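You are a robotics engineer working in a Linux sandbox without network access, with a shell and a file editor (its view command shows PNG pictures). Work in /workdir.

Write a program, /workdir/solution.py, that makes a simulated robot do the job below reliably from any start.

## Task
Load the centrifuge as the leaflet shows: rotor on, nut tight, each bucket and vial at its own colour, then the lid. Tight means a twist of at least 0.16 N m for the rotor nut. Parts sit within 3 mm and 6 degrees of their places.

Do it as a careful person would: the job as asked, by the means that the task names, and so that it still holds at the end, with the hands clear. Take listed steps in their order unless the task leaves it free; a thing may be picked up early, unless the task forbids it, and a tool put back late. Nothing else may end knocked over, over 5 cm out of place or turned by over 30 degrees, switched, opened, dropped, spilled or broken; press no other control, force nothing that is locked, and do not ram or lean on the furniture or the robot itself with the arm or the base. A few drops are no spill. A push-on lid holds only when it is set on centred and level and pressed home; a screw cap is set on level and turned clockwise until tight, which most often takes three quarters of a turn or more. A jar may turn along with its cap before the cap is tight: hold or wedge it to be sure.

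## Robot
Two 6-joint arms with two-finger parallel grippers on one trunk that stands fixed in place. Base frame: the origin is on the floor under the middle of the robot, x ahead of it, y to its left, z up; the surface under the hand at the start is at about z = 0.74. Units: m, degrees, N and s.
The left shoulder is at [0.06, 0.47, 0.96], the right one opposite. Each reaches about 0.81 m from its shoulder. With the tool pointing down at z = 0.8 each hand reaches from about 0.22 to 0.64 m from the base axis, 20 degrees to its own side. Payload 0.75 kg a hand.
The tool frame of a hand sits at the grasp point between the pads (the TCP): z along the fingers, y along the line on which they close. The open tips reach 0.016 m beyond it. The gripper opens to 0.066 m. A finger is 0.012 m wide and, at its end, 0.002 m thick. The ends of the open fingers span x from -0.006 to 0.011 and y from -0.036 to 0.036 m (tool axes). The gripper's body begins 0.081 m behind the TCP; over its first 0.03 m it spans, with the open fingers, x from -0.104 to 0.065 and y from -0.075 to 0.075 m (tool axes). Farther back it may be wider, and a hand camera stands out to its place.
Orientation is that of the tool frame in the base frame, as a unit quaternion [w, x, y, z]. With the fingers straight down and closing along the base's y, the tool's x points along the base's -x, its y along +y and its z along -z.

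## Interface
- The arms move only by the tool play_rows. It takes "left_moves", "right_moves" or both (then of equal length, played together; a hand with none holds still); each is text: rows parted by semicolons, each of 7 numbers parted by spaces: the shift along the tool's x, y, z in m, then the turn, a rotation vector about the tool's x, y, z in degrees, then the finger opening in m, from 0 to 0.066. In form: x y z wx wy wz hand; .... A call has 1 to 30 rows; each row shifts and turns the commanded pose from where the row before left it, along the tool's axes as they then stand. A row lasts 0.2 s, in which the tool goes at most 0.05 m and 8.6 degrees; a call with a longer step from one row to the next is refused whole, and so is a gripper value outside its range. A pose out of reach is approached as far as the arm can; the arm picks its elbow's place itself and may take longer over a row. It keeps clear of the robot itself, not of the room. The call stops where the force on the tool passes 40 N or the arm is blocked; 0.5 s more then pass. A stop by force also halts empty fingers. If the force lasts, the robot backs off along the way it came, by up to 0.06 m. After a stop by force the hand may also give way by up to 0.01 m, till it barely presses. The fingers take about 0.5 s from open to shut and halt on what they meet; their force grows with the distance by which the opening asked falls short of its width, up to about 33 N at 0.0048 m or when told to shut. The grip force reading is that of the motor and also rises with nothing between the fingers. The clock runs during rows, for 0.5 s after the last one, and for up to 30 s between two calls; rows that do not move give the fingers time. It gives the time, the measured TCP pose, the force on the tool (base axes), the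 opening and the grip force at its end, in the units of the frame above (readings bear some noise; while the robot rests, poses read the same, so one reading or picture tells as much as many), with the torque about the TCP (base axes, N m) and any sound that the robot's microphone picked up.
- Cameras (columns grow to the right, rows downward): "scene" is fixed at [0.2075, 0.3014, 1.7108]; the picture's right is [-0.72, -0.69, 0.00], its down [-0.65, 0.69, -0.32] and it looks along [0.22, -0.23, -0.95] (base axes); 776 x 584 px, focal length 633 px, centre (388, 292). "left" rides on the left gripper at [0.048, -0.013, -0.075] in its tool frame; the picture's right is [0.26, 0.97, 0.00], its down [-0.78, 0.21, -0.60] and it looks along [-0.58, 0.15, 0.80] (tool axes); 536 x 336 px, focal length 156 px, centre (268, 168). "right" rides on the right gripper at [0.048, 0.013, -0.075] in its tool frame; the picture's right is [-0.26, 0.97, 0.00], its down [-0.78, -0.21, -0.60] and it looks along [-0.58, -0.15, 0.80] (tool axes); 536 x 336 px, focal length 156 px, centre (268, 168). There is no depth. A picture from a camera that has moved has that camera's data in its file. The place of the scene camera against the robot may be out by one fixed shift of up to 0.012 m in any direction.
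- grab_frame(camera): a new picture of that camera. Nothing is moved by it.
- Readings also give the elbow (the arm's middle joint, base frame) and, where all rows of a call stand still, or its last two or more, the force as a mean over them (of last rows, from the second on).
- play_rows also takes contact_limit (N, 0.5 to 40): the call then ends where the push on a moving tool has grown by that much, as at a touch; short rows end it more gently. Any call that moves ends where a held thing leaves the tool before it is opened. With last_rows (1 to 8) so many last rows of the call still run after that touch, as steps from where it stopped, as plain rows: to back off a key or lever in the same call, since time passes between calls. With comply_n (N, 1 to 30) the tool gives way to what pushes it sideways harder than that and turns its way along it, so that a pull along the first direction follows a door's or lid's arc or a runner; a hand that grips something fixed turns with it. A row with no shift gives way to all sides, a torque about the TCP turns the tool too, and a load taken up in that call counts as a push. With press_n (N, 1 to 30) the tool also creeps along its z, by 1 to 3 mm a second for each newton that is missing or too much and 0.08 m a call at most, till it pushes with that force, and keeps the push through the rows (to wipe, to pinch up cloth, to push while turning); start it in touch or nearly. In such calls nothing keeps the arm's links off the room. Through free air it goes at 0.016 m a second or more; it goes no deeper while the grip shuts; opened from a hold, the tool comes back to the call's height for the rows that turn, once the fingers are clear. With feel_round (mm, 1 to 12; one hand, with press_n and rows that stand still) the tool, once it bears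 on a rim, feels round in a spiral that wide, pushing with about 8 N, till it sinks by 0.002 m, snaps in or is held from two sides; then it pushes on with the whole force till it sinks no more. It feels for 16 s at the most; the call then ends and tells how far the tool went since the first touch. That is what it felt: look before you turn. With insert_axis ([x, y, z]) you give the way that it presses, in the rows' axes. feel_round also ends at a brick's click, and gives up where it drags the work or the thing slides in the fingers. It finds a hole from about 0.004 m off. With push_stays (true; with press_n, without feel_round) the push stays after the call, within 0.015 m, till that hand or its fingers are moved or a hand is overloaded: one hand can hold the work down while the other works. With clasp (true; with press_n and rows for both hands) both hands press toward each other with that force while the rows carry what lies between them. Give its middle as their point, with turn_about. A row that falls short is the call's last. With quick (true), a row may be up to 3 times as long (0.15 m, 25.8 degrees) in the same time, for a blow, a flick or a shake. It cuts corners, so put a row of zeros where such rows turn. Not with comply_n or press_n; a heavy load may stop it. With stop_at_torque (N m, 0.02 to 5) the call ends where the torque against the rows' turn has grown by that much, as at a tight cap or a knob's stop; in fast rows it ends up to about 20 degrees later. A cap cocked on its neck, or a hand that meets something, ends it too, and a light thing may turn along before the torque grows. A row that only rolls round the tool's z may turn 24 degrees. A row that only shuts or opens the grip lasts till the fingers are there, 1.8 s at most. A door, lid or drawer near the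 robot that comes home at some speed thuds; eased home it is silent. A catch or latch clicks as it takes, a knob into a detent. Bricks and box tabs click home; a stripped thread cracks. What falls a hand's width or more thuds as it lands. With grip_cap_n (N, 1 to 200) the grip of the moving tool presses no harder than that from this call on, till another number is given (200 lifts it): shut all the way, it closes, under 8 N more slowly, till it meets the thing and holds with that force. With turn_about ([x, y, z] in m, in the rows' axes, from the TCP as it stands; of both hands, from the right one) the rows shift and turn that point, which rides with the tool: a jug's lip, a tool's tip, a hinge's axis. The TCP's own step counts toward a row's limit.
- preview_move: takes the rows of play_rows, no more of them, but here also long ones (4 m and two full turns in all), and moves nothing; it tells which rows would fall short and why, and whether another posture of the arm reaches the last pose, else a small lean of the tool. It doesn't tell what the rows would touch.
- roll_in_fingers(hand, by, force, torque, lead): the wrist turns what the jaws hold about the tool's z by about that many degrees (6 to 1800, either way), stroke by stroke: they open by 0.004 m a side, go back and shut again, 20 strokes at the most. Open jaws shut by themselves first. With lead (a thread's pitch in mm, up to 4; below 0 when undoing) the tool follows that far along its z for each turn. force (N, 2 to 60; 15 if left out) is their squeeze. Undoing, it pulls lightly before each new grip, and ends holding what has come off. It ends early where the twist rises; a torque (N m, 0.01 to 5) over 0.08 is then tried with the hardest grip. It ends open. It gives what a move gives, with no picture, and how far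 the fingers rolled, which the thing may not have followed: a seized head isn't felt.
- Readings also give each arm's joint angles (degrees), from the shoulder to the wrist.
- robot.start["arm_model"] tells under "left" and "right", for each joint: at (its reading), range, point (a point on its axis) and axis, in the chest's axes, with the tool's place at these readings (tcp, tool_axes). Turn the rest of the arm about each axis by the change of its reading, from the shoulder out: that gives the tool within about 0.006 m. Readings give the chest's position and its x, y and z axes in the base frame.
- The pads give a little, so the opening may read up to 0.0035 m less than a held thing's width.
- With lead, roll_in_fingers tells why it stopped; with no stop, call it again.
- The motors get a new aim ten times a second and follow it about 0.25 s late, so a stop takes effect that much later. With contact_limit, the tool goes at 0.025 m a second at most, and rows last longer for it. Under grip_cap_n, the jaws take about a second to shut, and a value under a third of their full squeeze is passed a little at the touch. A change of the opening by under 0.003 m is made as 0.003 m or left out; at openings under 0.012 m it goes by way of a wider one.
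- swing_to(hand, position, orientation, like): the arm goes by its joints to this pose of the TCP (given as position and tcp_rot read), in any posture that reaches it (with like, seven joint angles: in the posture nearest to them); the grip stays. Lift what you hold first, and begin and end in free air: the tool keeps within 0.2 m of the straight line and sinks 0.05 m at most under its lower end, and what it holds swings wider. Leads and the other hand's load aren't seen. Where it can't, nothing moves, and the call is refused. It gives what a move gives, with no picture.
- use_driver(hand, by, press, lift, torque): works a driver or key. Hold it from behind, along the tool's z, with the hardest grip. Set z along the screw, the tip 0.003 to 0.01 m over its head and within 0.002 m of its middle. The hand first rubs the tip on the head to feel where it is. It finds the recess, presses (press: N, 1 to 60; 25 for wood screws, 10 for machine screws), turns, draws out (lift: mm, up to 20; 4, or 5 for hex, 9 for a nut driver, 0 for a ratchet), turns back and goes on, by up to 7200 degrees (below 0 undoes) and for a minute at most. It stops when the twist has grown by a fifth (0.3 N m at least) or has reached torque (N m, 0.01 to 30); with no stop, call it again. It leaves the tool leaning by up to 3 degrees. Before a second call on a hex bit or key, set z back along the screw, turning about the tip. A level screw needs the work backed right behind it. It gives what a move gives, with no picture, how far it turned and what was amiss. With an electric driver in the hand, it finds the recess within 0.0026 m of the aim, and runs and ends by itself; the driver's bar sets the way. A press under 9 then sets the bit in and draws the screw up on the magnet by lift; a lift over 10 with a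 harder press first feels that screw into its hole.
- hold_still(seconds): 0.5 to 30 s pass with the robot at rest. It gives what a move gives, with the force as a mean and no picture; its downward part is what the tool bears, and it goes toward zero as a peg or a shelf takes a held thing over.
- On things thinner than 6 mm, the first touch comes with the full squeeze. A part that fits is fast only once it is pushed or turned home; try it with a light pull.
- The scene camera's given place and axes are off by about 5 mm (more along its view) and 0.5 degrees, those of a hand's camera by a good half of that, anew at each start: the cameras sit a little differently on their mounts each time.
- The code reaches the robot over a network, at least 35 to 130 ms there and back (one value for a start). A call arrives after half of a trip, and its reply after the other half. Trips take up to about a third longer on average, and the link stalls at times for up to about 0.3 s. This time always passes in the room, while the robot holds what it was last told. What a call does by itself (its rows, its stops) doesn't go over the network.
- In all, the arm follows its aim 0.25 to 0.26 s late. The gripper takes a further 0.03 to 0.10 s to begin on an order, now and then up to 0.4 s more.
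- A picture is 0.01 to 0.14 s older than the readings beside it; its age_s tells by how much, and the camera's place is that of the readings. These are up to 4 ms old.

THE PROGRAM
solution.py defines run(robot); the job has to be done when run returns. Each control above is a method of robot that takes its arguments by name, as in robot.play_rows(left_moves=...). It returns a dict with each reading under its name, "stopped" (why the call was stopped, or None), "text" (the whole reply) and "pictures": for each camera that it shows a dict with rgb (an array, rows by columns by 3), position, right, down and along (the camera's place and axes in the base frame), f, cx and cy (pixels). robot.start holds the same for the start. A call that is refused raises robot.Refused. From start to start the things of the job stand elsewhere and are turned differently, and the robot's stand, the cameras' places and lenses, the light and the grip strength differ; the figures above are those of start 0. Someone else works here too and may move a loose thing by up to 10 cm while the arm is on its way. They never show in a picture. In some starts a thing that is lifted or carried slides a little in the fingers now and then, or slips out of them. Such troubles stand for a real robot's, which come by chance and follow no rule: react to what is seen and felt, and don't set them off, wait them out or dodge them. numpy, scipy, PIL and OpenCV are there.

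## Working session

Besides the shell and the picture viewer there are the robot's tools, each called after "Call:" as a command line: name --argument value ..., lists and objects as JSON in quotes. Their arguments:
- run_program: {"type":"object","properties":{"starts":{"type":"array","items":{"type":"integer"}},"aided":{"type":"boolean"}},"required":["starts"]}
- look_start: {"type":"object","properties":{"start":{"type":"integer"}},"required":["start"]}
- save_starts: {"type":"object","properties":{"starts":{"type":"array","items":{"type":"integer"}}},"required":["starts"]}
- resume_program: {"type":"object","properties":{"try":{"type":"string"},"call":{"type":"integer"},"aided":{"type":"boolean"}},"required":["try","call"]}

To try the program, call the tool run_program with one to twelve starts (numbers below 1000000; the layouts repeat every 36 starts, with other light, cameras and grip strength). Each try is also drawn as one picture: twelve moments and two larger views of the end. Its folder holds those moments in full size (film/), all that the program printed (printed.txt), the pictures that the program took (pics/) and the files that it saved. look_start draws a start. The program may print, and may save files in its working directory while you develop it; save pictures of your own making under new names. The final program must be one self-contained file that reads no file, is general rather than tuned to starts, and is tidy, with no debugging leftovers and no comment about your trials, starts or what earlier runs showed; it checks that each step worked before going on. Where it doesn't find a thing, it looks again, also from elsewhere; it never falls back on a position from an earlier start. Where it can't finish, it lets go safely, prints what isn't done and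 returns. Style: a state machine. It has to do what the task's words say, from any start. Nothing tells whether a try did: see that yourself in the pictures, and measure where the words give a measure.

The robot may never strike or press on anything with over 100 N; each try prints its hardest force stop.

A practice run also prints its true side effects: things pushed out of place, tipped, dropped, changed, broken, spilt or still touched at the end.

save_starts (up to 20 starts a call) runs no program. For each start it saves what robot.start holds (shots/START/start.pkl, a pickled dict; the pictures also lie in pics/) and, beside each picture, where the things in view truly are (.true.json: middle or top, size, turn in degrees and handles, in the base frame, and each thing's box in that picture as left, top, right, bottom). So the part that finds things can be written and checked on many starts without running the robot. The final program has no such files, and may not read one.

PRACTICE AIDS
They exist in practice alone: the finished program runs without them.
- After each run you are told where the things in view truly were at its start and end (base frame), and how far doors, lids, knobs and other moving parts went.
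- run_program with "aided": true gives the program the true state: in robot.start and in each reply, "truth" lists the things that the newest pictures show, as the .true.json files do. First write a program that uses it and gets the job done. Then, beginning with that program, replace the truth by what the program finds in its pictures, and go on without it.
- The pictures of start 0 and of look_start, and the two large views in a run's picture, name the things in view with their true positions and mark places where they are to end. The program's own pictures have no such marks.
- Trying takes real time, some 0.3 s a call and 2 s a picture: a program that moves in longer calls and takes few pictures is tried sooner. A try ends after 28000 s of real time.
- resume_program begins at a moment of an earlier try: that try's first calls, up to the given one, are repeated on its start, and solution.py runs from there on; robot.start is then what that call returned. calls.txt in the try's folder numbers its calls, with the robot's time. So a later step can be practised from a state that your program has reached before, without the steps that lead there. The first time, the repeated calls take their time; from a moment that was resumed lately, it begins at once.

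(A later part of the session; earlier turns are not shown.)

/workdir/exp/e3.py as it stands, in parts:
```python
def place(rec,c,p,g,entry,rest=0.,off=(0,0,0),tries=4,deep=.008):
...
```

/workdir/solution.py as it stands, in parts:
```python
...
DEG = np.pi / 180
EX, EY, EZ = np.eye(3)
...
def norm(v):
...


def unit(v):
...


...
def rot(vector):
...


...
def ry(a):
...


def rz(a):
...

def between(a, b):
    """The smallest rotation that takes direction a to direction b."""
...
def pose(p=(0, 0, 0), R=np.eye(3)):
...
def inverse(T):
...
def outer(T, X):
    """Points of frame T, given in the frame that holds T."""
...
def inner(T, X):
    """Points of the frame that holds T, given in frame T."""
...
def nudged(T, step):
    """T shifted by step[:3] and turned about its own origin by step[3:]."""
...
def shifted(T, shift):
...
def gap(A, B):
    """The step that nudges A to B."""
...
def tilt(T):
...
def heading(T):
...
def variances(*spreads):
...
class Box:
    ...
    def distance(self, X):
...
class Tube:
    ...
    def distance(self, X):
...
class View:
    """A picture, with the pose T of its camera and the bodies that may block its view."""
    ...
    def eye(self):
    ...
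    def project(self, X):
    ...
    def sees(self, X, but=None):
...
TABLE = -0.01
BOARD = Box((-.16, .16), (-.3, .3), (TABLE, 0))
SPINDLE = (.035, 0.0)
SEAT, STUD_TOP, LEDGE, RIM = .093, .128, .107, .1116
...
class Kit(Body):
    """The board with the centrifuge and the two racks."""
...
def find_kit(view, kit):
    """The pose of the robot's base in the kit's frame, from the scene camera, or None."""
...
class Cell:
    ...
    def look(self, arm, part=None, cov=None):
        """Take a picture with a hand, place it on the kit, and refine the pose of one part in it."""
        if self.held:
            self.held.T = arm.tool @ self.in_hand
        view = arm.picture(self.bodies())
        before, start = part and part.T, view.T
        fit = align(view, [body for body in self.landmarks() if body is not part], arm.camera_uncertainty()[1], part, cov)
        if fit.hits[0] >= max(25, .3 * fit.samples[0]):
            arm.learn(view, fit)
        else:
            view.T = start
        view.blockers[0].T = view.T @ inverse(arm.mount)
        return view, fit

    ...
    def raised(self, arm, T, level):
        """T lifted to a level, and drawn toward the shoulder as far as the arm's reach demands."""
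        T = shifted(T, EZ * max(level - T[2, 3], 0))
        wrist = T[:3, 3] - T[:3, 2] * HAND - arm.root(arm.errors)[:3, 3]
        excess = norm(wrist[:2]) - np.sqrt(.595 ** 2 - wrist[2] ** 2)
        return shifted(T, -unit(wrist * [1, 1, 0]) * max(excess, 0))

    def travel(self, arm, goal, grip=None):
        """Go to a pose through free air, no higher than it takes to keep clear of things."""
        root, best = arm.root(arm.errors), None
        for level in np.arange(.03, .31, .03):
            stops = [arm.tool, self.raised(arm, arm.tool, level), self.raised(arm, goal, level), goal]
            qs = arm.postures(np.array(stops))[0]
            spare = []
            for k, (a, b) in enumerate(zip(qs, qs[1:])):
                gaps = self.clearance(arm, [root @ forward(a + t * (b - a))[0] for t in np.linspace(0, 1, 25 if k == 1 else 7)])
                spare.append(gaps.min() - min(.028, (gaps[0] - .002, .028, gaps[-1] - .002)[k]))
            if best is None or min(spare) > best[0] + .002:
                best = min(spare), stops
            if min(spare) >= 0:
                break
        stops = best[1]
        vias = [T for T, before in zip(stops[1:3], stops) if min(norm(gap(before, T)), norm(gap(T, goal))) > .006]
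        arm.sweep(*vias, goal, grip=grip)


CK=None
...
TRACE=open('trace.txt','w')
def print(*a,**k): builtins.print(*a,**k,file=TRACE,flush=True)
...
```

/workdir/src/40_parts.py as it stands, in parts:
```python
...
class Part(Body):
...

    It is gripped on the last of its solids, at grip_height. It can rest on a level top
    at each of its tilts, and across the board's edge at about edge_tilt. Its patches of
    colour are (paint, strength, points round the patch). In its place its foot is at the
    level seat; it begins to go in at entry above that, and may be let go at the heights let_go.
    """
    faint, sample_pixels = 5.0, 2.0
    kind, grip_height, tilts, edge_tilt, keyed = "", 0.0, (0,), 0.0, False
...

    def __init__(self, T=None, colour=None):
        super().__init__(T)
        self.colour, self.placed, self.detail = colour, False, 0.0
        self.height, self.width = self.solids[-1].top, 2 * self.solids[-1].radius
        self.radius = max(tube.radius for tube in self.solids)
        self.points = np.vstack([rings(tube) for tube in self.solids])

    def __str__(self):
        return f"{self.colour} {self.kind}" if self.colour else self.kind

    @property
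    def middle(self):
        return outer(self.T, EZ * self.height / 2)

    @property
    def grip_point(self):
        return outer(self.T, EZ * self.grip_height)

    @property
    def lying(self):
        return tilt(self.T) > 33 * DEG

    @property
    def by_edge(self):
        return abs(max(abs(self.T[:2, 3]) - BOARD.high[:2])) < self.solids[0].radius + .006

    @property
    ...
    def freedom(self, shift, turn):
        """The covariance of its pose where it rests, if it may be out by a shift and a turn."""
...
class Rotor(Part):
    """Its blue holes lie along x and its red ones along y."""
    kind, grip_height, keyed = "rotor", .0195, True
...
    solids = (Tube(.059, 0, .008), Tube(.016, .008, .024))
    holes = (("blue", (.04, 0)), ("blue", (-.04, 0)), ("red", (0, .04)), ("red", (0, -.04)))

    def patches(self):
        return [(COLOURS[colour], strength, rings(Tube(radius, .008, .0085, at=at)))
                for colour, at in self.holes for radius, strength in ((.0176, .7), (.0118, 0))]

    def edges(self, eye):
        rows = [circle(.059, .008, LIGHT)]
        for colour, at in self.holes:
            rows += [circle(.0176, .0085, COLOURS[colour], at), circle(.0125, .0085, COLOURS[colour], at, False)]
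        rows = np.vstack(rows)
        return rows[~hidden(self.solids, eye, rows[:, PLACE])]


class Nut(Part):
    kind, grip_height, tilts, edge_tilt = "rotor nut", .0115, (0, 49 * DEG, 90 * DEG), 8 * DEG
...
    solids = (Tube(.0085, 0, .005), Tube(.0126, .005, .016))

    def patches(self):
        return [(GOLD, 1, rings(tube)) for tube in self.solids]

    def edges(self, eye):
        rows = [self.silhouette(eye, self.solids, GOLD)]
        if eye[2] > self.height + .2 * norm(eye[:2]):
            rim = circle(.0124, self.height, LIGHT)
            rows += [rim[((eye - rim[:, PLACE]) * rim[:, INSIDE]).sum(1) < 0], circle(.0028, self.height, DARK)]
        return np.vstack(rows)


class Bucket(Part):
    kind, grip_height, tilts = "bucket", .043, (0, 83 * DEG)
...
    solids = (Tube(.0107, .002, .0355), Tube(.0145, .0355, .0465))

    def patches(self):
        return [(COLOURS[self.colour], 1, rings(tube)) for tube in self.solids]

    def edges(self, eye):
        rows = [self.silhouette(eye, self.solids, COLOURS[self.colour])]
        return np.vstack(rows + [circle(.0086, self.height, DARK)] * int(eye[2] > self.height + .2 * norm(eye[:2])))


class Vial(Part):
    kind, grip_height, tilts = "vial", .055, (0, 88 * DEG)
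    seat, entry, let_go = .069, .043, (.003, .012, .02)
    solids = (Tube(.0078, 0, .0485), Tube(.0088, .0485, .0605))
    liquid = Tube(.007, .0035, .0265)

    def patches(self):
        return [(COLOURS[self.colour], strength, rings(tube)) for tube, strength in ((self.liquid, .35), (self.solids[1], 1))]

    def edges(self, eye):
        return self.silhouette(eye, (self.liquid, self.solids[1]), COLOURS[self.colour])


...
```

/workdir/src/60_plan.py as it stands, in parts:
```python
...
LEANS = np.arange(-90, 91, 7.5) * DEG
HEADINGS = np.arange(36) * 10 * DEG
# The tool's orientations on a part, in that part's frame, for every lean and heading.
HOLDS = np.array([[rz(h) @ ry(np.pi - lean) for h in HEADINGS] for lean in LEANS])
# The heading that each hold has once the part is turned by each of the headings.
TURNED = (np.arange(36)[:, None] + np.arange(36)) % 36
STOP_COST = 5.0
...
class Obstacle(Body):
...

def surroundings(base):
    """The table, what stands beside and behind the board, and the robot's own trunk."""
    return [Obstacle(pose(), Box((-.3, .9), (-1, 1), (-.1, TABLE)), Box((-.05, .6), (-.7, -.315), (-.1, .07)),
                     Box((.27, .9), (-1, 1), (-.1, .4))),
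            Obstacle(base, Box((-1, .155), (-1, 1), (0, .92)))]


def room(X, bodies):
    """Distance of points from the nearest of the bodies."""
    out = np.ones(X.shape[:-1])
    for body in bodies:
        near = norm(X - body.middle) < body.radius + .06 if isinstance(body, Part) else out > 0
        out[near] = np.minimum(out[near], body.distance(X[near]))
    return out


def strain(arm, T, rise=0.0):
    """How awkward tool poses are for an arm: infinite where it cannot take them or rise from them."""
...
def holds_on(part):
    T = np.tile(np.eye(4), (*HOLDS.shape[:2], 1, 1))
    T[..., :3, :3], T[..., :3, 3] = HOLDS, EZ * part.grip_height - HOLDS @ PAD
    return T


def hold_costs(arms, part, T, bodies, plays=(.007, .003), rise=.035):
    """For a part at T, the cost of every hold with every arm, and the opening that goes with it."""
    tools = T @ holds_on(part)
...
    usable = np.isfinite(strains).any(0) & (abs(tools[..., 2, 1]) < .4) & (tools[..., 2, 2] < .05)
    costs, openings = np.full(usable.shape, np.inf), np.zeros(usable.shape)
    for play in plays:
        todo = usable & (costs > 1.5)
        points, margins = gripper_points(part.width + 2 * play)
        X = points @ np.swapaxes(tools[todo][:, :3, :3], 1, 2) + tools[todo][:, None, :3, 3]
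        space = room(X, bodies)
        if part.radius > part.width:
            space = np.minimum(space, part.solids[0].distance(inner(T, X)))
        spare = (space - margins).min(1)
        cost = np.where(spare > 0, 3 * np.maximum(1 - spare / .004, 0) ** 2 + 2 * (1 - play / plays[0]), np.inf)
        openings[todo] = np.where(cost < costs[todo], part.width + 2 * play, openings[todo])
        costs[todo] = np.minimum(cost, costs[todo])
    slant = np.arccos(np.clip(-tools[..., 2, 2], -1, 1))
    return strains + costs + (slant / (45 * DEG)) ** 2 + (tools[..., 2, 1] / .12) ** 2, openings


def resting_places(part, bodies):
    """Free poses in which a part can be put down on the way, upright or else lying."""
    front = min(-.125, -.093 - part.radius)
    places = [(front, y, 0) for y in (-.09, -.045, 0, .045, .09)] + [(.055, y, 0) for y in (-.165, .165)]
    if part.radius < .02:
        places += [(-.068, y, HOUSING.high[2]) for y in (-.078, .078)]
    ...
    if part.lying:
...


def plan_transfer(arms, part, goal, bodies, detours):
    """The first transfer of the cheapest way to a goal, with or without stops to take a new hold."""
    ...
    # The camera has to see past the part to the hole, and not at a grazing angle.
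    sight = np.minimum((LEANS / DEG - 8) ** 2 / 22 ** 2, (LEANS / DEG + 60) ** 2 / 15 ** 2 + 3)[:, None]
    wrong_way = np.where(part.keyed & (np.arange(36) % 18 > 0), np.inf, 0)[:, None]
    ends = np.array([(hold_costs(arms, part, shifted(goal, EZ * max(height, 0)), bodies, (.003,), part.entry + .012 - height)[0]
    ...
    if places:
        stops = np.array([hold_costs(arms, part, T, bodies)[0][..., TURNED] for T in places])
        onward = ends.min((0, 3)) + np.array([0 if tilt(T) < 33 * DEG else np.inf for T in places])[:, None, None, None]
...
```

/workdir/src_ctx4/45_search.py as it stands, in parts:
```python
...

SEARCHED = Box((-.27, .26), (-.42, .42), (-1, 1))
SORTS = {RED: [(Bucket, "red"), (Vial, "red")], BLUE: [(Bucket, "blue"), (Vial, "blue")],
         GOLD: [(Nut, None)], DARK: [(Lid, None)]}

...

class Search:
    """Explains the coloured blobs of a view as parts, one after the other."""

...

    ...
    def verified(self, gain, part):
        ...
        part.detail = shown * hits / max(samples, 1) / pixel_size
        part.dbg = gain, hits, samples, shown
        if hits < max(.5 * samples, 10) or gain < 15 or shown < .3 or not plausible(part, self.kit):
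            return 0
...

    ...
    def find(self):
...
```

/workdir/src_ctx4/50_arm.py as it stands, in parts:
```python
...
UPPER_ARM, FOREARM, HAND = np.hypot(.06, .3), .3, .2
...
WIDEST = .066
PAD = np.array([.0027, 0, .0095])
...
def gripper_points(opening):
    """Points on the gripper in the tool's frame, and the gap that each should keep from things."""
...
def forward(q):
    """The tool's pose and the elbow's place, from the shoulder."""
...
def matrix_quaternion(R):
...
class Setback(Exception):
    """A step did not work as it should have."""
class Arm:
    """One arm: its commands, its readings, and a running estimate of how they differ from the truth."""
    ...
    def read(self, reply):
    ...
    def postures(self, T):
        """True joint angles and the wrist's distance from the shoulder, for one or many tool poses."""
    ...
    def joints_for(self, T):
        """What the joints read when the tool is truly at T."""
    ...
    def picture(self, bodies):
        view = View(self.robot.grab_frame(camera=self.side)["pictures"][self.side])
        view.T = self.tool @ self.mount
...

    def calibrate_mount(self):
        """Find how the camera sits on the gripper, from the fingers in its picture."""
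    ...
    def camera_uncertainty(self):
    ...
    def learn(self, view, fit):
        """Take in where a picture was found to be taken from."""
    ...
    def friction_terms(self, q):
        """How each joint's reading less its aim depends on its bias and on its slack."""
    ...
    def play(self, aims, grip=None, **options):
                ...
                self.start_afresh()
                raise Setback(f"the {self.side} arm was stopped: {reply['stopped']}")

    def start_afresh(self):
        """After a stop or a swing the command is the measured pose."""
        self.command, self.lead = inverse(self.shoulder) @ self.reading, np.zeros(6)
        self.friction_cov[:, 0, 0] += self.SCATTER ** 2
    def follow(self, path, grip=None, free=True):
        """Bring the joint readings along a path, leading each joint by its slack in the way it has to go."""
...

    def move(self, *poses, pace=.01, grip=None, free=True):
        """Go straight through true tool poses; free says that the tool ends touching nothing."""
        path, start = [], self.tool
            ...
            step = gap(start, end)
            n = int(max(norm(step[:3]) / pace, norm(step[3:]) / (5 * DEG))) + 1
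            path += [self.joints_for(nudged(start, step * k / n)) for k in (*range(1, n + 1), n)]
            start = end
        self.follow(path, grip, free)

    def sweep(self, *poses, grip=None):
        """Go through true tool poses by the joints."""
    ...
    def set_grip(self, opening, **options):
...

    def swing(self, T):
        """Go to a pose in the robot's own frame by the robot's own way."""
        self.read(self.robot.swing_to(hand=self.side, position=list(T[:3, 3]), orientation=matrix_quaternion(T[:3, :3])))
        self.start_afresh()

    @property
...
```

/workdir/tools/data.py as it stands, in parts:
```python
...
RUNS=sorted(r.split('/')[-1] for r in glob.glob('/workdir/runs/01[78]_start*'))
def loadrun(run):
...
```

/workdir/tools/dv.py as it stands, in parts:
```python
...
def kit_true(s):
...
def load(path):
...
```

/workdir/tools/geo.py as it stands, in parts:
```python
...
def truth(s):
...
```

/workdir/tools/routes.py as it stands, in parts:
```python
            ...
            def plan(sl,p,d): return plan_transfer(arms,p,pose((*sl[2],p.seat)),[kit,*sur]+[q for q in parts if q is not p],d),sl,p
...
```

View /workdir/view/a.png

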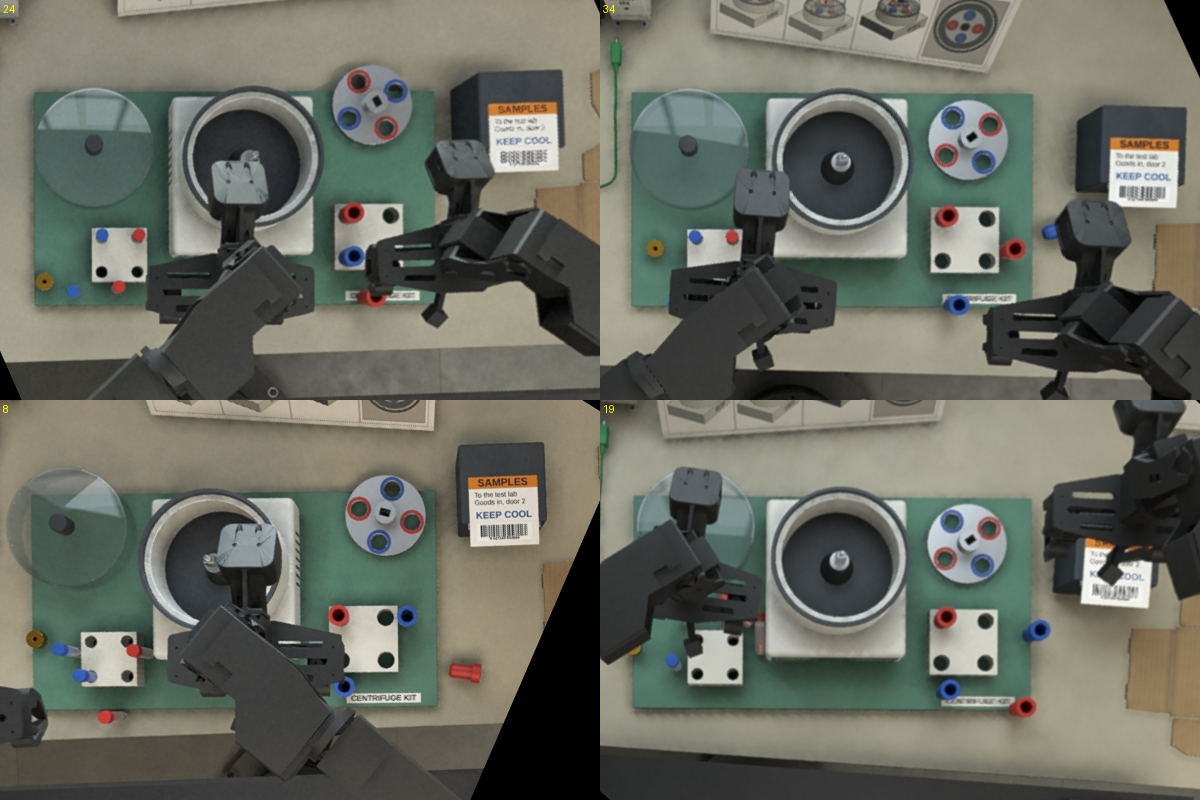

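```bash
cd /workdir; python - <<'EOF'
p='/workdir/src/40_parts.py'; s=open(p).read()
s=s.replace('''        return abs(max(abs(self.T[:2, 3]) - BOARD.high[:2])) < self.solids[0].radius + .006
''','''        return -.003 < max(abs(self.T[:2, 3]) - BOARD.high[:2]) < self.radius + .004
''')
s=s.replace('''    @property
    def grip_point(self):
        return outer(self.T, EZ * self.grip_height)

''','')
open(p,'w').write(s)

p='/workdir/src/45_search.py'; s=open(p).read()
s=s.replace('''        part.dbg = gain, hits, samples, shown
''','')
s=s.replace('''class Search:''','''def find_feeder(view):
    """The box that the label feeder fills, from the orange band of its label, or None."""
    steps = np.moveaxis(np.mgrid[-.05:.3:.002, -.55:-.31:.002], 0, 2)
    pixels = np.float32(view.project(np.dstack([steps, np.full(steps.shape[:2], FEEDER_TOP)])))
    r, g, b = np.moveaxis(np.log(cv2.remap(view.rgb, pixels, None, cv2.INTER_LINEAR) + 8), 2, 0)
    band = cv2.boxFilter(np.float32((r - g > .25) & (g - b > .3)), -1, (36, 6))
    if band.max() < .3:
        return None
    x, y = steps[np.unravel_index(np.argmax(band), band.shape)]
    return Box((x - .085, x + .08), (y - .08, y + .08), (-.1, FEEDER_TOP))


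class Search:''')
s=s.replace('''SEARCHED = Box((-.27, .26), (-.42, .42), (-1, 1))
''','''SEARCHED = Box((-.27, .26), (-.42, .42), (-1, 1))
FEEDER_TOP = .066
''')
open(p,'w').write(s)

p='/workdir/src/60_plan.py'; s=open(p).read()
s=s.replace('''# The tool's orientations on a part, in that part's frame, for every lean and heading.
HOLDS = np.array([[rz(h) @ ry(np.pi - lean) for h in HEADINGS] for lean in LEANS])
''','''# The tool's orientations on a part, in that part's frame: for every heading, one at each
# lean from the part's axis and a last one that takes the part from end to end.
HOLDS = np.array([[rz(h) @ R for h in HEADINGS] for R in [*(ry(np.pi - lean) for lean in LEANS), rot(EX * np.pi / 2)]])
''')
s=s.replace('''    T[..., :3, :3], T[..., :3, 3] = HOLDS, EZ * part.grip_height - HOLDS @ PAD
    return T
''','''    T[..., :3, :3], T[..., :3, 3] = HOLDS, EZ * part.grip_height - HOLDS @ PAD
    T[-1, :, 2, 3] += part.height / 2 - part.grip_height
    return T


def width_in(part, hold):
    return np.where(abs(hold[..., 2, 1]) > .7, part.height, part.width)
''')
i=s.index('def hold_costs'); j=s.index('def resting_places')
s=s[:i]+'''def hold_costs(arms, part, T, bodies, plays=(.007, .003), rise=.035):
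    """For a part at T, the cost of every hold with every arm, and the opening that goes with it."""
    holds = holds_on(part)
    tools = T @ holds
    strains = np.array([strain(arm, tools, rise) for arm in arms])
    usable = np.isfinite(strains).any(0) & (abs(tools[..., 2, 1]) < .4) & (tools[..., 2, 2] < .05)
    costs, openings = np.full(usable.shape, np.inf), np.zeros(usable.shape)
    widths = width_in(part, holds)
    for width, play in itertools.product((part.width, part.height), plays):
        todo, opening = usable & (widths == width) & (costs > 1.5), min(width + 2 * play, WIDEST)
        points, margins = gripper_points(opening)
        X = points @ np.swapaxes(tools[todo][:, :3, :3], 1, 2) + tools[todo][:, None, :3, 3]
        space = room(X, bodies)
        if part.radius > part.width:
            space = np.minimum(space, part.solids[0].distance(inner(T, X)))
        spare = (space - margins).min(1)
        cost = np.where(spare > 0, 3 * np.maximum(1 - spare / .004, 0) ** 2 + 2 - (opening - width) / plays[0], np.inf)
        openings[todo] = np.where(cost < costs[todo], opening, openings[todo])
        costs[todo] = np.minimum(cost, costs[todo])
    slant = np.arccos(np.clip(-tools[..., 2, 2], -1, 1))
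    return strains + costs + (slant / (45 * DEG)) ** 2 + (tools[..., 2, 1] / .12) ** 2, openings


'''+s[j:]
s=s.replace('''    sight = np.minimum((LEANS / DEG - 8) ** 2 / 22 ** 2, (LEANS / DEG + 60) ** 2 / 15 ** 2 + 3)[:, None]
''','''    sight = np.c_[[*np.minimum(((LEANS / DEG - 8) / 22) ** 2, ((LEANS / DEG + 60) / 15) ** 2 + 3), np.inf]]
''')
s=s.replace("hold_costs(arms, part, T, bodies)[0][..., TURNED] for T in places","hold_costs(arms, part, T, bodies)[0][..., TURNED] + T[2, 3] / .06 for T in places")
i=s.index('def surroundings'); j=s.index('def room')
s=s[:i]+'''def surroundings(base, feeder):
    """The table, what stands behind and beside the board, and the robot's own trunk."""
    return [Obstacle(pose(), Box((-.3, .9), (-1, 1), (-.1, TABLE)), Box((.27, .9), (-1, 1), (-.1, .4)),
                     feeder or Box((-.02, .6), (-.7, -.32), (-.1, FEEDER_TOP))),
            Obstacle(base, Box((-1, .155), (-1, 1), (0, .92)))]


'''+s[j:]
s+='''

def plan_stroke(arms, nut, bodies):
    """The arm and the run of holds, in clockwise order, that turn the nut farthest at one go."""
    costs = hold_costs(arms, nut, pose((*SPINDLE, nut.seat)), bodies, (.004,), .03)[0]
    best = (0, None, None)
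    for arm, lean, first in np.argwhere(costs < 9):
        sides = list(itertools.takewhile(lambda side: costs[arm, lean, side] < 9, (first - np.arange(13)) % 36))
        worth = len(sides) - 1 - abs(LEANS[lean]) * 5 - costs[arm, lean, sides].mean() / 2
        if len(sides) > 2 and (best[1] is None or worth > best[0]):
            best = worth, arms[arm], holds_on(nut)[lean, sides]
    return best[1:]
'''
open(p,'w').write(s)

p='/workdir/src/50_arm.py'; s=open(p).read()
s=s.replace('''                raise Setback(f"the {self.side} arm was stopped: {reply['stopped']}")
''','''                raise Setback(f"the {self.side} arm was stopped: {reply['stopped']}")
            if any("out of reach" in key for key in reply):
                self.command = forward(self.q - (self.friction_terms(self.q) * self.friction).sum(1))[0]
                raise Setback(f"the {self.side} arm could not reach its aim")
''')
i=s.index('    def swing(self')
s=s[:i]+'''    def swing(self, T):
        """Go to a pose in the robot's own frame by the robot's own way."""
        self.read(self.robot.swing_to(hand=self.side, position=list(T[:3, 3]), orientation=matrix_quaternion(T[:3, :3])))
        self.start_afresh()
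'''
open(p,'w').write(s)
EOF
cat > src/70_cell.py <<'EOF'


# ---------------------------------------------------------------- the work cell

# Where the hands wait, in the robot's frame, for the left side.
PARKING = ((.3, .46, 1.05), (.22, .66, 1.05))
SURE = 400


class Cell:
    """The arms, the kit and the parts as they are known, with the moves and looks that all steps share."""

    def __init__(self, robot):
        self.robot, self.kit, self.parts = robot, Kit(), []
        self.arms = [Arm(robot, side) for side in ("left", "right")]
        self.base, self.feeder, self.active = None, None, None
        self.held, self.in_hand, self.as_taken = None, None, None

    def obstacles(self, but=None):
        return [self.kit, *surroundings(self.base, self.feeder), *(part for part in self.parts if part is not but)]

    def loose(self):
        return [part for part in self.parts if not part.placed and part is not self.held]

    # Looking

    def overview(self):
        """Find the kit and the parts with the scene camera; False if the kit is not to be seen."""
        view = View(self.robot.grab_frame(camera="scene")["pictures"]["scene"])
        base = find_kit(view, self.kit)
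        if base is None:
            return False
        if self.base is None or norm(gap(inverse(base), inverse(self.base)) * [1, 1, 1, .3, .3, .3]) > .004:
            self.base, self.parts = base, [part for part in self.parts if part.placed]
            for arm in self.arms:
                arm.base = base
        self.take_stock(view)
        return True

    def look(self, arm, part=None, cov=None):
        """Take a picture with a hand, place it on the kit, and refine the pose of one part in it.

        Returns the view, and whether that part was seen.
        """
        if self.held:
            self.held.T = arm.tool @ self.in_hand
        view = arm.picture([self.kit, *self.parts])
        landmarks = [self.kit] + [p for p in self.parts if p.placed and p.kind == "rotor" and p is not part]
        before, start = part and part.T, view.T
        for doubt in (0, 1):
            arm.cov[arm.DRIFT, arm.DRIFT] += doubt * 8 * arm.DRIFT_COV
            fit = align(view, landmarks, arm.camera_uncertainty()[1], part, cov)
            if fit.hits[0] >= max(25, .3 * fit.samples[0]):
                arm.learn(view, fit)
                break
            view.T = start
            if part:
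                part.T = before
        else:
            raise Setback("the kit is not where it was")
        view.blockers[0].T = view.T @ inverse(arm.mount)
        seen = fit.hits[1] >= max(8, .45 * fit.samples[1])
        if part and not seen:
            part.T = before
        return view, seen

    def take_stock(self, view):
        """Bring the list of loose parts up to date with a view."""
        self.feeder = self.feeder or find_feeder(view)
        loose = self.loose()
        found = Search(view, self.kit, [part for part in self.parts if part not in loose]).find()
        for old in loose:
            new = min(found, key=lambda part: norm(part.middle - old.middle), default=None)
            if new and norm(new.middle - old.middle) < .016:
                found.remove(new)
                if new.detail > (.8 if str(new) == str(old) else 1.2) * old.detail:
                    self.parts[self.parts.index(old)] = new
            elif is_gone(view, old):
                self.parts.remove(old)
        for new in sorted(found, key=lambda part: -part.detail):
            lacking = sum(str(part) == str(new) for part in self.parts) < new.count
            clear = room(new.middle[None], [part for part in self.parts if part.kind != "lid"])[0] > .004
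            if clear and (lacking or new.detail > SURE) and not (self.feeder and self.feeder.distance(new.middle) < 0):
                self.parts.append(new)

    def take(self, arm, part):
        self.held, part.placed = part, False
        self.in_hand = self.as_taken = inverse(arm.tool) @ part.T

    def look_in_hand(self, arm, view):
        """Measure how the held part sits in the fingers, and notice if it has slid."""
        part, tool = self.held, view.T @ inverse(arm.mount)
        x, y, z, pad = *tool[:3, :3].T, outer(tool, PAD)

        def refined(slide, swing):
            part.T = tool @ self.as_taken
            turns = (y * swing, np.cross(y, part.T[:3, 2]) * swing / 4, part.T[:3, 2] * swing * part.keyed)
            spread = np.array([*(np.r_[shift, 0, 0, 0] for shift in (x * slide, z * slide, y * .0005)),
                               *(np.r_[np.cross(axis, part.T[:3, 3] - pad), axis] for axis in turns)])
            fit = align(view, loose=part, loose_cov=spread.T @ spread)
            return inverse(tool) @ part.T, fit.hits[1], fit.samples[1]

        near, far = refined(.001, 2 * DEG), refined(.005, 12 * DEG)
        if far[1] > 1.15 * near[1] + 3:
            self.as_taken = far[0]
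            near = refined(.001, 2 * DEG)
        self.in_hand = near[0] if near[1] > .3 * near[2] else self.as_taken
        part.T = arm.tool @ self.in_hand

    # Moving

    def clearance(self, arm, tools):
        points = gripper_points(arm.opening if self.held else arm.grip)[0]
        if self.held:
            points = np.vstack([points, outer(self.in_hand, self.held.points)])
        return room(np.array([outer(T, points) for T in tools]), self.obstacles(self.held)).min(1)

    def raised(self, arm, T, level):
        """T lifted to a level, and drawn toward the shoulder as far as the arm's reach demands."""
        T = shifted(T, EZ * max(level - T[2, 3], 0))
        wrist = T[:3, 3] - T[:3, 2] * HAND - arm.root(arm.errors)[:3, 3]
        excess = norm(wrist[:2]) - np.sqrt(.598 ** 2 - wrist[2] ** 2)
        return shifted(T, -unit(wrist * [1, 1, 0]) * max(excess, 0))

    def rise(self, arm, height):
        arm.move(self.raised(arm, arm.tool, arm.tool[2, 3] + height), pace=.008)

    def travel(self, arm, goal, grip=None):
        """Go to a pose through free air, no higher than it takes to keep clear of things."""
        if self.active not in (None, arm):
            self.park()
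        self.active = arm
        root, goal, best = arm.root(arm.errors), self.raised(arm, goal, -1), None
        for level in np.arange(.03, .31, .03):
            stops = [arm.tool, self.raised(arm, arm.tool, level), self.raised(arm, goal, level), goal]
            qs = arm.postures(np.array(stops))[0]
            spare = []
            for k, (a, b) in enumerate(zip(qs, qs[1:])):
                gaps = self.clearance(arm, [root @ forward(a + t * (b - a))[0] for t in np.linspace(0, 1, 25 if k == 1 else 7)])
                spare.append(gaps.min() - min(.028, (gaps[0] - .002, .028, gaps[-1] - .002)[k]))
            if best is None or min(spare) > best[0] + .002:
                best = min(spare), stops
            if min(spare) >= 0:
                break
        stops = best[1]
        vias = [T for T, before in zip(stops[1:3], stops) if min(norm(gap(before, T)), norm(gap(T, goal))) > .006]
        arm.sweep(*vias, goal, grip=grip)

    def parking(self, arm, choice=0):
        return pose(np.multiply(PARKING[choice], (1, arm.sign, 1)), ry(np.pi))

    def park(self):
        """Take the working hand out of the way."""
        if self.active:
            self.travel(self.active, self.base @ self.parking(self.active))
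            self.active = None

    def viewpoint(self, X, distance):
        """The arm and the tool pose that best look at a point from a distance, or None."""
        best = (np.inf, None, None)
        for arm in self.arms:
            T = np.tile(np.eye(4), (*HOLDS[:-1].shape[:2], 1, 1))
            T[..., :3, :3] = HOLDS[:-1]
            T[..., :3, 3] = X - HOLDS[:-1] @ (arm.mount[:3, 3] + arm.mount[:3, 2] * distance)
            costs = (strain(arm, T) + abs(LEANS[:, None] / DEG + 7) / 10).ravel()
            order = np.argsort(costs)[:60]
            T = T.reshape(-1, 4, 4)[order]
            costs = np.where(self.clearance(arm, T) > .03, costs[order], np.inf)
            if costs.min() < best[0]:
                best = costs.min(), arm, T[np.argmin(costs)]
        return best[1:]
EOF
cat >> src/45_search.py <<'EOF'


def is_gone(view, part):
    """Whether a close view shows that a part is not where it was thought to be."""
    if norm(part.middle - view.eye) > .26 or view.sees(outer(part.T, part.points[-20:])).mean() < .6:
        return False
    before = part.T
    fit = align(view, loose=part, loose_cov=part.freedom(.003, 5 * DEG))
    part.T = before
    return fit.hits[1] < .45 * fit.samples[1]
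EOF
cat > src/80_job.py <<'EOF'


# ---------------------------------------------------------------- the job

# Points that the hands look at: always the first four, the others while a part is lacking.
LOOKOUTS = ((-.11, .19), (.08, .22), (-.1, -.2), (.08, -.2), (-.17, -.12), (-.1, -.32), (-.18, -.28), (.16, -.24),
            (-.16, 0), (.035, 0), (-.19, .14), (-.16, .3), (-.02, .14), (-.04, .31), (.15, .28))
MOST_SETBACKS = 25
TIGHT = .18


class Slot:
    """The place of one part: on the spindle, or at a point of the part in another slot."""

    def __init__(self, sort, colour=None, carrier=None, at=(0, 0)):
        self.sort, self.colour, self.carrier, self.at, self.part = sort, colour, carrier, at, None

    def __str__(self):
        return str(self.sort(None, self.colour))

    @property
    def T(self):
        xy = outer(self.carrier.part.T, (*self.at, 0))[:2] if self.carrier else SPINDLE
        return pose((*xy, self.sort.seat))

    def takes(self, part):
        return type(part) is self.sort and part.colour == self.colour


class Job:
    """A state machine: each state is a method that does one step and returns the next state."""

    def __init__(self, robot):
        self.robot, self.cell = robot, Cell(robot)
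        rotor = Slot(Rotor)
        buckets = [Slot(Bucket, colour, rotor, at) for colour, at in Rotor.holes]
        self.nut = Slot(Nut)
        self.stages = [[rotor], [self.nut], buckets, [Slot(Vial, slot.colour, slot) for slot in buckets], [Slot(Lid)]]
        self.slot = self.part = self.transfer = None
        self.tight, self.twists = False, []
        self.setbacks, self.surveys, self.replans = [], 0, 0

    def run(self):
        state = self.survey
        while state:
            try:
                state = state()
            except (Setback, self.robot.Refused) as setback:
                self.setbacks.append(str(setback))
                if len(self.setbacks) > MOST_SETBACKS + 3:
                    break
                state = self.recover
        undone = [f"the {slot} is not in its place" for stage in self.stages for slot in stage if not slot.part]
        undone += ["the rotor nut is not tight"] * (not self.tight)
        print(f"Not done ({self.setbacks[-1]}): " + "; ".join(undone) if undone else "The centrifuge is loaded.")

    # Helpers

    @property
    def arm(self):
        return self.transfer.arm

    def lacking(self):
        """The empty slots for which no part is known."""
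        spare, out = self.cell.loose(), []
        for slot in (slot for stage in self.stages for slot in stage if not slot.part):
            part = next(filter(slot.takes, spare), None)
            spare.remove(part) if part else out.append(slot)
        return out

    def target(self):
        """Where the held part is to go, by the newest measurements."""
        T = self.transfer.target
        return pose(self.slot.T[:3, 3], T[:3, :3]) if self.transfer.final else T

    def tool_for(self, height):
        """The tool's pose that holds the part at a height over its target."""
        return shifted(self.target(), EZ * height) @ inverse(self.cell.in_hand)

    def height(self):
        """How far the held part is over its target."""
        return self.part.T[2, 3] - self.target()[2, 3]

    def check_hold(self):
        if not -.0045 < self.arm.opening - width_in(self.part, self.transfer.hold) < .002:
            raise Setback(f"the {self.part} is not between the fingers")

    def watch(self):
        """Measure the held part and what it goes into, in one picture."""
        self.check_hold()
        carrier = self.slot.carrier.part if self.transfer.final and self.slot.carrier else None
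        view, _ = self.cell.look(self.arm, carrier, carrier and carrier.play)
        self.cell.look_in_hand(self.arm, view)

    def track(self, shift):
        if not self.cell.look(self.arm, self.part, self.part.freedom(shift, 3 * DEG))[1]:
            raise Setback(f"the {self.part} is not where it was")

    # States

    def survey(self):
        """Find the kit and the parts from afar, then look closer with the hands."""
        cell = self.cell
        cell.park()
        for choice in np.roll(range(len(PARKING)), self.surveys):
            for arm in cell.arms:
                arm.swing(cell.parking(arm, choice))
            if cell.overview():
                break
        else:
            raise Setback("the kit is not to be seen")
        first, self.surveys = self.surveys == 0, self.surveys + 1
        if first:
            for arm in cell.arms:
                arm.calibrate_mount()
        for k, point in enumerate(LOOKOUTS):
            if self.lacking() or (first and k < 4):
                arm, T = cell.viewpoint(np.array([*point, .025]), .22 if k < 4 else .19)
                if arm:
                    cell.travel(arm, T, WIDEST)
                    cell.take_stock(cell.look(arm)[0])
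        return self.choose

    def choose(self):
        """Pick the next slot, the part for it and the way to get it there."""
        cell = self.cell
        if self.nut.part and not self.tight:
            return self.tighten
        slots = next(filter(None, ([slot for slot in stage if not slot.part] for stage in self.stages)), None)
        if not slots:
            return self.finish
        if any(slot in self.lacking() for slot in slots):
            self.setbacks.append("a part is not to be found")
            return self.survey if self.setbacks.count(self.setbacks[-1]) < 6 else self.finish
        # The hardest place to reach comes first, while there is most room round it.
        for slot in sorted(slots, key=lambda s: -min(norm((arm.root(arm.errors) - s.T)[:2, 3]) for arm in cell.arms)):
            for detours in (False, True):
                plans = [(plan_transfer(cell.arms, part, slot.T, cell.obstacles(part), detours), part)
                         for part in filter(slot.takes, cell.loose())]
                self.transfer, self.part = min(plans, key=lambda plan: plan[0].cost + 5 * (plan[1].detail < SURE))
                if self.transfer.cost < (np.inf if detours else STOP_COST + 2):
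                    self.slot = slot
                    return self.approach
        for part in filter(slots[0].takes, cell.loose()):
            cell.parts.remove(part)
        raise Setback(f"there is no way to take the {slots[0]} to its place")

    def approach(self):
        """Go over the part and make sure that it lies as the plan has it."""
        cell, part, planned = self.cell, self.part, self.part.T
        cell.travel(self.arm, shifted(planned @ self.transfer.hold, EZ * .05), min(self.transfer.opening + .01, WIDEST))
        part.detail = 0
        cell.take_stock(cell.look(self.arm)[0])
        for now in filter(self.slot.takes, cell.loose()):
            step = gap(planned, now.T)
            if now.keyed:
                now.T = min(now.T, now.T @ pose(R=rz(np.pi)), key=lambda T: norm(gap(planned, T)))
            elif not now.lying:
                now.T = pose(now.T[:3, 3], between(planned[:3, 2], now.T[:3, 2]) @ planned[:3, :3])
            step = gap(planned, now.T)
            if norm(step[:3]) < .004 and norm(step[3:]) < 8 * DEG:
                self.part, self.replans = now, 0
                return self.grasp
        self.replans += 1
        if self.replans > 4:
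            self.replans = 0
            raise Setback(f"the {part} is not where it was")
        return self.choose

    def grasp(self):
        cell, arm, part, hold = self.cell, self.arm, self.part, self.transfer.hold
        for height, doubt in ((.022, .002), (0, .001)):
            arm.move(shifted(part.T @ hold, EZ * height), pace=.007, grip=self.transfer.opening)
            self.track(doubt)
        for _ in range(2):
            if norm(gap(part.T @ hold, arm.tool)[:3]) > .0012:
                arm.move(part.T @ hold, pace=.006)
        arm.set_grip(0)
        self.check_hold()
        cell.look(arm, part, part.freedom(.002, 3 * DEG))
        cell.take(arm, part)
        cell.rise(arm, .045)
        self.check_hold()
        cell.look_in_hand(arm, cell.look(arm)[0])
        return self.insert if self.transfer.final else self.set_down

    def set_down(self):
        """Put the held part down on its resting place."""
        self.cell.travel(self.arm, self.tool_for(.03))
        self.watch()
        self.arm.move(self.tool_for(.012), pace=.006)
        self.watch()
        for depth in (.001, .003, .005):
            self.arm.move(self.tool_for(-depth), pace=.004, free=False)
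            self.watch()
            if self.height() < .0015:
                break
        return self.release

    def insert(self):
        """Lower the part into its place, and come back up for another aim if it lands on the rim."""
        arm, entry = self.arm, self.part.entry
        self.cell.travel(arm, self.tool_for(entry + .035))
        self.watch()
        for _ in range(8):
            for over in (.018, .011, .005):
                arm.move(self.cell.raised(arm, self.tool_for(entry + over), -1), pace=.005)
                if over != .011:
                    self.watch()
            arm.move(self.tool_for(entry - .008), pace=.004, free=False)
            self.watch()
            if self.height() < entry - .004:
                arm.move(self.tool_for(self.transfer.height), pace=.004, free=False)
                self.watch()
                if self.height() < max(self.transfer.height, 0) + .006:
                    return self.release
            self.cell.rise(arm, entry + .025 - self.height())
        raise Setback(f"the {self.part} does not go into its place")

    def release(self):
        cell, part = self.cell, self.part
        self.arm.set_grip(min(width_in(part, self.transfer.hold) + .007, WIDEST))
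        cell.held = None
        T = self.target()
        part.T = pose((*part.T[:2, 3], T[2, 3] + .005 * (self.transfer.final and part.kind == "rotor nut")), T[:3, :3])
        cell.rise(self.arm, .04)
        return self.check

    def check(self):
        """See that the part stands where it was put."""
        part, final = self.part, self.transfer.final
        seen = self.cell.look(self.arm, part, part.freedom(.002, 3 * DEG) + variances(0, 0, .003 * final, .03 * final, .03 * final, 0))[1]
        off = gap(self.target(), part.T)
        if not seen or (final and (norm(off[:2]) > .003 or off[2] > part.proud or norm(off[3:]) > 6 * DEG)):
            raise Setback(f"the {part} did not stay where it was put")
        if final:
            part.placed, self.slot.part = True, part
            part.T = pose(part.T[:3, 3], rz(heading(part.T)))
        return self.choose

    def tighten(self):
        """Screw the nut down stroke by stroke, till it is on the rotor and holds against the twist."""
        cell, nut = self.cell, self.nut.part
        arm, holds = plan_stroke(cell.arms, nut, cell.obstacles(nut))
        if not arm:
            raise Setback("there is no room to turn the nut")
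        opening = nut.width + .009

        def tool(hold):
            return pose((*SPINDLE, nut.T[2, 3])) @ hold

        cell.travel(arm, shifted(tool(holds[0]), EZ * .025), opening)
        cell.look(arm, nut, variances(.0005, .0005, .002, 0, 0, 0))
        arm.move(tool(holds[0]), pace=.006)
        for _ in range(400 // (len(holds) - 1)):
            cell.look(arm, nut, variances(.0005, .0005, .0007, 0, 0, 0))
            if norm(gap(tool(holds[0]), arm.tool)[:3]) > .002:
                arm.move(tool(holds[0]))
            arm.set_grip(0, grip_cap_n=24)
            arm.move(*map(tool, holds[1:]), free=False, pause=False)
            self.twists.append(arm.torque[2])
            arm.set_grip(opening, grip_cap_n=200)
            if nut.T[2, 3] < nut.seat + .0015 and min(self.twists[-2:]) > np.median(self.twists[:12]) + TIGHT:
                self.tight = True
                cell.rise(arm, .04)
                return self.choose
            arm.move(*map(tool, holds[-2::-1]), pause=False)
        raise Setback("the nut does not get tight")

    def recover(self):
        """After a setback: get the hand clear, put down what it still holds, and take stock anew."""
        cell, arm = self.cell, self.cell.active
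        if len(self.setbacks) > MOST_SETBACKS:
            return self.finish
        if arm:
            if cell.held:
                arm.set_grip(0)
                if abs(arm.opening - width_in(cell.held, self.transfer.hold)) < .0045:
                    return self.put_aside
                cell.parts.remove(cell.held)
                cell.held = None
            arm.set_grip(min(max(arm.opening + .007, arm.grip), WIDEST), grip_cap_n=200)
            cell.rise(arm, .05)
        for part in cell.loose():
            part.detail = min(part.detail, SURE)
        return self.survey

    def put_aside(self):
        """Find the nearest resting place for the held part."""
        cell, arm, part = self.cell, self.arm, self.cell.held
        cell.rise(arm, .04)
        cell.look_in_hand(arm, cell.look(arm)[0])
        holds = holds_on(part)
        lean, side = np.unravel_index(np.argmin(norm((holds - inverse(cell.in_hand)).reshape(*holds.shape[:2], 16))), holds.shape[:2])
        options = [(cost, T @ pose(R=rz(HEADINGS[turn]))) for T in [*resting_places(part, cell.obstacles(part))[:-1], self.origin]
                   for turn, cost in enumerate(hold_costs([arm], part, T, cell.obstacles(part))[0][0, lean, TURNED[side]])]
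        self.transfer = self.transfer._replace(target=min(options, key=lambda option: option[0])[1], final=False)
        return self.set_down

    def finish(self):
        self.cell.park()


def run(robot):
    Job(robot).run()
EOF
python - <<'EOF'
p='/workdir/src/40_parts.py'; s=open(p).read()
s=s.replace('''    seat, entry, let_go = 0.0, 0.0, (0.0,)
''','''    count, seat, entry, let_go, proud = 1, 0.0, 0.0, (0.0,), .003
''')
s=s.replace('''    seat, entry, let_go = SEAT, .019, (0.0,)
''','''    seat, entry, let_go = SEAT, .019, (0.0,)
    play = variances(.0003, .0003, .0001, 0, 0, 1.5 * DEG)
''')
s=s.replace("seat, entry, let_go = SEAT + .024, .011, (.002,)","seat, entry, let_go, proud = SEAT + .024, .011, (.002,), .008")
s=s.replace('''    seat, entry, let_go = .066, .035, (.005, .013, .02)
''','''    count, seat, entry, let_go = 2, .066, .035, (.005, .013, .02)
    play = variances(.0007, .0007, .0001, 0, 0, 0)
''')
s=s.replace("seat, entry, let_go = .069,","count, seat, entry, let_go = 2, .069,")
open(p,'w').write(s)
p='/workdir/src/50_arm.py'; s=open(p).read()
s=s.replace('''    def move(self, *poses, pace=.01, grip=None, free=True):
''','''    def move(self, *poses, pace=.01, grip=None, free=True):
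''')
s=s.replace('''            path += [self.joints_for(nudged(start, step * k / n)) for k in (*range(1, n + 1), n)]
            start = end
        self.follow(path, grip, free)''','''            path += [self.joints_for(nudged(start, step * k / n)) for k in range(1, n + 1)]
            start = end
        self.follow(path + path[-1:], grip, free)''')
s=s.replace("norm(step[3:]) / (5 * DEG))) + 1\n            path","norm(step[3:]) / (5.5 * DEG))) + 1\n            path")
open(p,'w').write(s)
p='/workdir/src/80_job.py'; s=open(p).read()
s=s.replace(", pause=False","").replace('''            step = gap(planned, now.T)
            if now.keyed:''','''            if now.keyed:''')
s=s.replace("        cell.take(arm, part)\n","        cell.take(arm, part)\n        self.origin = part.T\n").replace("self.slot = self.part = self.transfer = None","self.slot = self.part = self.transfer = self.origin = None")
open(p,'w').write(s)
EOF
cat > exp/harness.py <<'EOF'
import pickle,io,base64,zlib,builtins,traceback,time
np.set_printoptions(precision=1, suppress=True, linewidth=200)
class Rec:
    def __init__(s, robot):
        s._r, s.start, s.Refused = robot, robot.start, robot.Refused
        s.f = open('log.pkl', 'wb'); pickle.dump(('start', {}, robot.start), s.f); s.n = 0; s.last = robot.start
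    def __getattr__(s, name):
        def call(**k):
            try: r = getattr(s._r, name)(**k)
            except s.Refused as e: tr('REFUSED',name,str(e)[:300]); raise
            s.n += 1
            if 'time' in r: s.last = r
            if name!='grab_frame':
                r2={a:b for a,b in r.items() if a!='pictures'}
                odd=[(a,b) for a,b in r.items() if not a.startswith(('left_','right_','chest')) and a not in('text','pictures','truth','time') and b]
                if odd: tr('   !!',str(odd)[:300])
            else: r2=r
            pickle.dump((name, k, r2, s.n), s.f); s.f.flush(); return r
        return call
VIEWS=open('views.pkl','wb'); TRACE=open('trace.txt','w'); REC=None
def tr(*a): builtins.print('%3d'%(REC.n if REC else 0),*a,file=TRACE,flush=True)
def desc(bs): return [(type(b).__name__,getattr(b,'colour',None),b.T,getattr(b,'opening',None)) for b in bs]
def dbg(v,bodies,tag=''):
    pickle.dump(dict(n=REC.n,tag=tag,T=v.T,bodies=desc(bodies),blockers=desc(v.blockers)),VIEWS); VIEWS.flush()
def ck(obj):
    class P(pickle.Pickler):
        def persistent_id(s,o):
            if o is REC: return 'robot'
            if isinstance(o,type) and o.__module__==Kit.__module__: return 'cls:'+o.__name__
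            if o is Transfer: return 'cls:Transfer'
    with open('ck_%d.pkl'%REC.n,'wb') as f: P(f).dump((REC.n,obj))
def unck():
    class U(pickle.Unpickler):
        def persistent_load(s,i): return REC if i=='robot' else globals()[i[4:]]
    REC.n,obj=U(io.BytesIO(zlib.decompress(base64.b64decode(CK)))).load(); return obj
def mm(x): return str(np.round(np.array(x)*1000,1))
def pp(p): return '%s%s t%.0f d%.0f'%(p,(p.middle*1000).round(),tilt(p.T)/DEG,p.detail)
def around(cls,name):
    def deco(f):
        orig=getattr(cls,name); setattr(cls,name,lambda s,*a,**k:f(orig,s,*a,**k))
    return deco
FITS=[]
_align=align
def align(*a,**k): f=_align(*a,**k); FITS.append(f); return f
@around(Cell,'look')
def _(o,c,a,part=None,cov=None):
    t0=a.tool; p0=part.T if part else None; del FITS[:]
    try: v,seen=o(c,a,part,cov)
    except Setback: tr('  look FAILED',[(f.hits,f.samples) for f in FITS]); raise
    f=FITS[-1]; e=gap(t0,a.tool)
    s='  look%s %d/%d d'%('2'*(len(FITS)>1),f.hits[0],f.samples[0])+mm(e[:3])+'%.1f'%(norm(e[3:])/DEG)
    if part: s+=' %s %d/%d '%(part.kind,f.hits[1],f.samples[1])+mm(f.step[6:9])+'%.1f'%(norm(f.step[9:])/DEG)+' z%.1f'%(part.T[2,3]*1000)
    tr(s); dbg(v,[c.kit]+[p for p in (part,) if p]); return v,seen
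@around(Cell,'look_in_hand')
def _(o,c,a,v):
    h0,k0=c.in_hand,c.as_taken; del FITS[:]; o(c,a,v); e=gap(c.as_taken,c.in_hand)
    s='    held '+' '.join('%d/%d'%(f.hits[1],f.samples[1]) for f in FITS)+mm(e[:3])+str(e[3:]/DEG)
    if k0 is not c.as_taken: e=gap(k0,c.as_taken); s+=' SLID'+mm(e[:3])+str(e[3:]/DEG)
    if JOB.state in('insert','set_down'): s+=' off'+mm(gap(JOB.target(),c.held.T)[:3])+'t%.1f'%(tilt(c.held.T)/DEG)
    tr(s); T=c.held.T; c.held.T=v.T@inverse(a.mount)@c.in_hand; dbg(v,[c.kit,c.held]+([JOB.slot.carrier.part] if JOB.slot.carrier and JOB.state=='insert' else [])); c.held.T=T
@around(Cell,'take_stock')
def _(o,c,v):
    old=list(c.parts); o(c,v)
    tr('  stock -',[pp(p) for p in old if p not in c.parts and not any(str(q)==str(p) and norm(q.middle-p.middle)<.004 and abs(tilt(p.T)-tilt(q.T))<.15 for q in c.parts)],
       '+',[pp(p) for p in c.parts if p not in old and not any(str(q)==str(p) and norm(q.middle-p.middle)<.004 and abs(tilt(p.T)-tilt(q.T))<.15 for q in old)])
    dbg(v,[c.kit]+c.parts)
@around(Arm,'move')
def _(o,a,*P,**k):
    o(a,*P,**k); e=gap(P[-1],a.tool); tr('  move err',mm(e[:3]),'%.1f'%(norm(e[3:])/DEG),'F',a.force,'tq%.2f'%a.torque[2],'op%.1f'%(a.opening*1000))
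def state(name):
    @around(Job,name)
    def _(o,j):
        j.state=name
        if name in('choose','insert'): ck(j)
        tr('==',name,'t%.0f'%REC.last['time'],pp(j.part) if name in('approach','check') else '')
        if name=='approach':
            g=j.transfer; tr('  plan',g.arm.side,'lean %.0f cost %.1f op%.0f'%(np.arcsin(-g.hold[2,0])/DEG,g.cost,g.opening*1000),mm(g.target[:3,3]),g.height,g.final)
        try: return o(j)
        except (Setback,REC.Refused) as e: tr('SETBACK',e); raise
for n in 'survey choose approach grasp set_down insert release check tighten recover put_aside finish'.split(): state(n)
def resume(j):
    return getattr(j,j.state)
def run(robot):
    global REC,JOB
    REC=Rec(robot); JOB=unck() if CK else Job(REC)
    if CK:
        first=resume(JOB); survey=JOB.survey
        def once(): del JOB.survey; return first()
        JOB.survey=once
    try: JOB.run()
    except Exception: tr(traceback.format_exc()); builtins.print(traceback.format_exc()[-600:])
    tr('END',JOB.setbacks,np.round(JOB.twists,2).tolist())
EOF
python build.py exp/harness.py; python -c "import ast;ast.parse(open('solution.py').read())"; cd tools; python - <<'EOF'
from data import *
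for run in RUNS:
    s,parts,views,L,V=loadrun(run); K=kit_true(s)
    t=[inner(K,np.array(t['centre']))[:2] for t in truth(s) if 'feeder' in t['name']]
    f=[find_feeder(v) for v in views]
    print(run[-3:],(t[0]*1000).round() if t else None,[((b.low+b.high)[:2]*500).round().tolist() if b else None for b in f])
EOF
```

```text
108 [ 116. -381.] [[118.0, -374.0], None, None, None, [120.0, -398.0], [116.0, -390.0]]
109 None [[128.0, -376.0], None, None, None, None, [128.0, -374.0]]
110 None [[128.0, -394.0], [126.0, -372.0], None, None, [124.0, -372.0], [128.0, -394.0]]
111 None [[88.0, -422.0], None, None, None, [88.0, -466.0], [88.0, -406.0]]
112 None [[60.0, -410.0], [54.0, -368.0], None, None, [62.0, -388.0], [60.0, -406.0], None]
113 None [[112.0, -376.0], [110.0, -310.0], None, [99.0, -370.0], [110.0, -396.0]]
114 None [[104.0, -414.0], None, None, [102.0, -416.0], [104.0, -406.0]]
115 [ 126. -385.] [[130.0, -396.0], None, None, [126.0, -422.0], [128.0, -394.0]]
116 None [[148.0, -398.0], None, None, [154.0, -386.0], [146.0, -406.0], [140.0, -396.0]]
117 None [[140.0, -410.0], None, None, None, [142.0, -410.0]]
118 None [[118.0, -392.0], None, None, [112.0, -368.0], [118.0, -392.0]]
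119 [ 157. -379.] [[163.0, -390.0], None, None, None, [159.0, -404.0], [156.0, -364.0]]
121 [ 124. -390.] [[130.0, -398.0], [140.0, -404.0], None, [126.0, -406.0], [128.0, -394.0], None]
123 [  58. -390.] [[66.0, -400.0], None, None, None, [64.0, -388.0], [64.0, -400.0]]
127 [  64. -397.] [[69.0, -388.0], None, None, None, [74.0, -386.0], [69.0, -408.0]]
131 None [[80.0, -406.0], [78.0, -380.0], None, None, [92.0, -416.0], [78.0, -404.0]]
132 [ 109. -387.] [[110.0, -398.0], None, None, None, [108.0, -394.0], [114.0, -380.0]]
134 [  83. -425.] [[84.0, -436.0], None, None, [86.0, -430.0], [84.0, -412.0], None]
135 [ 113. -392.] [[118.0, -378.0], None, None, None, [116.0, -398.0], [120.0, -400.0]]
137 None [[108.0, -410.0], None, None, None, [110.0, -390.0], [106.0, -410.0], None]
141 None [[74.0, -420.0], None, None, None, None, [74.0, -408.0]]
143 None [[134.0, -394.0], None, None, None, [128.0, -390.0], [134.0, -406.0]]
```

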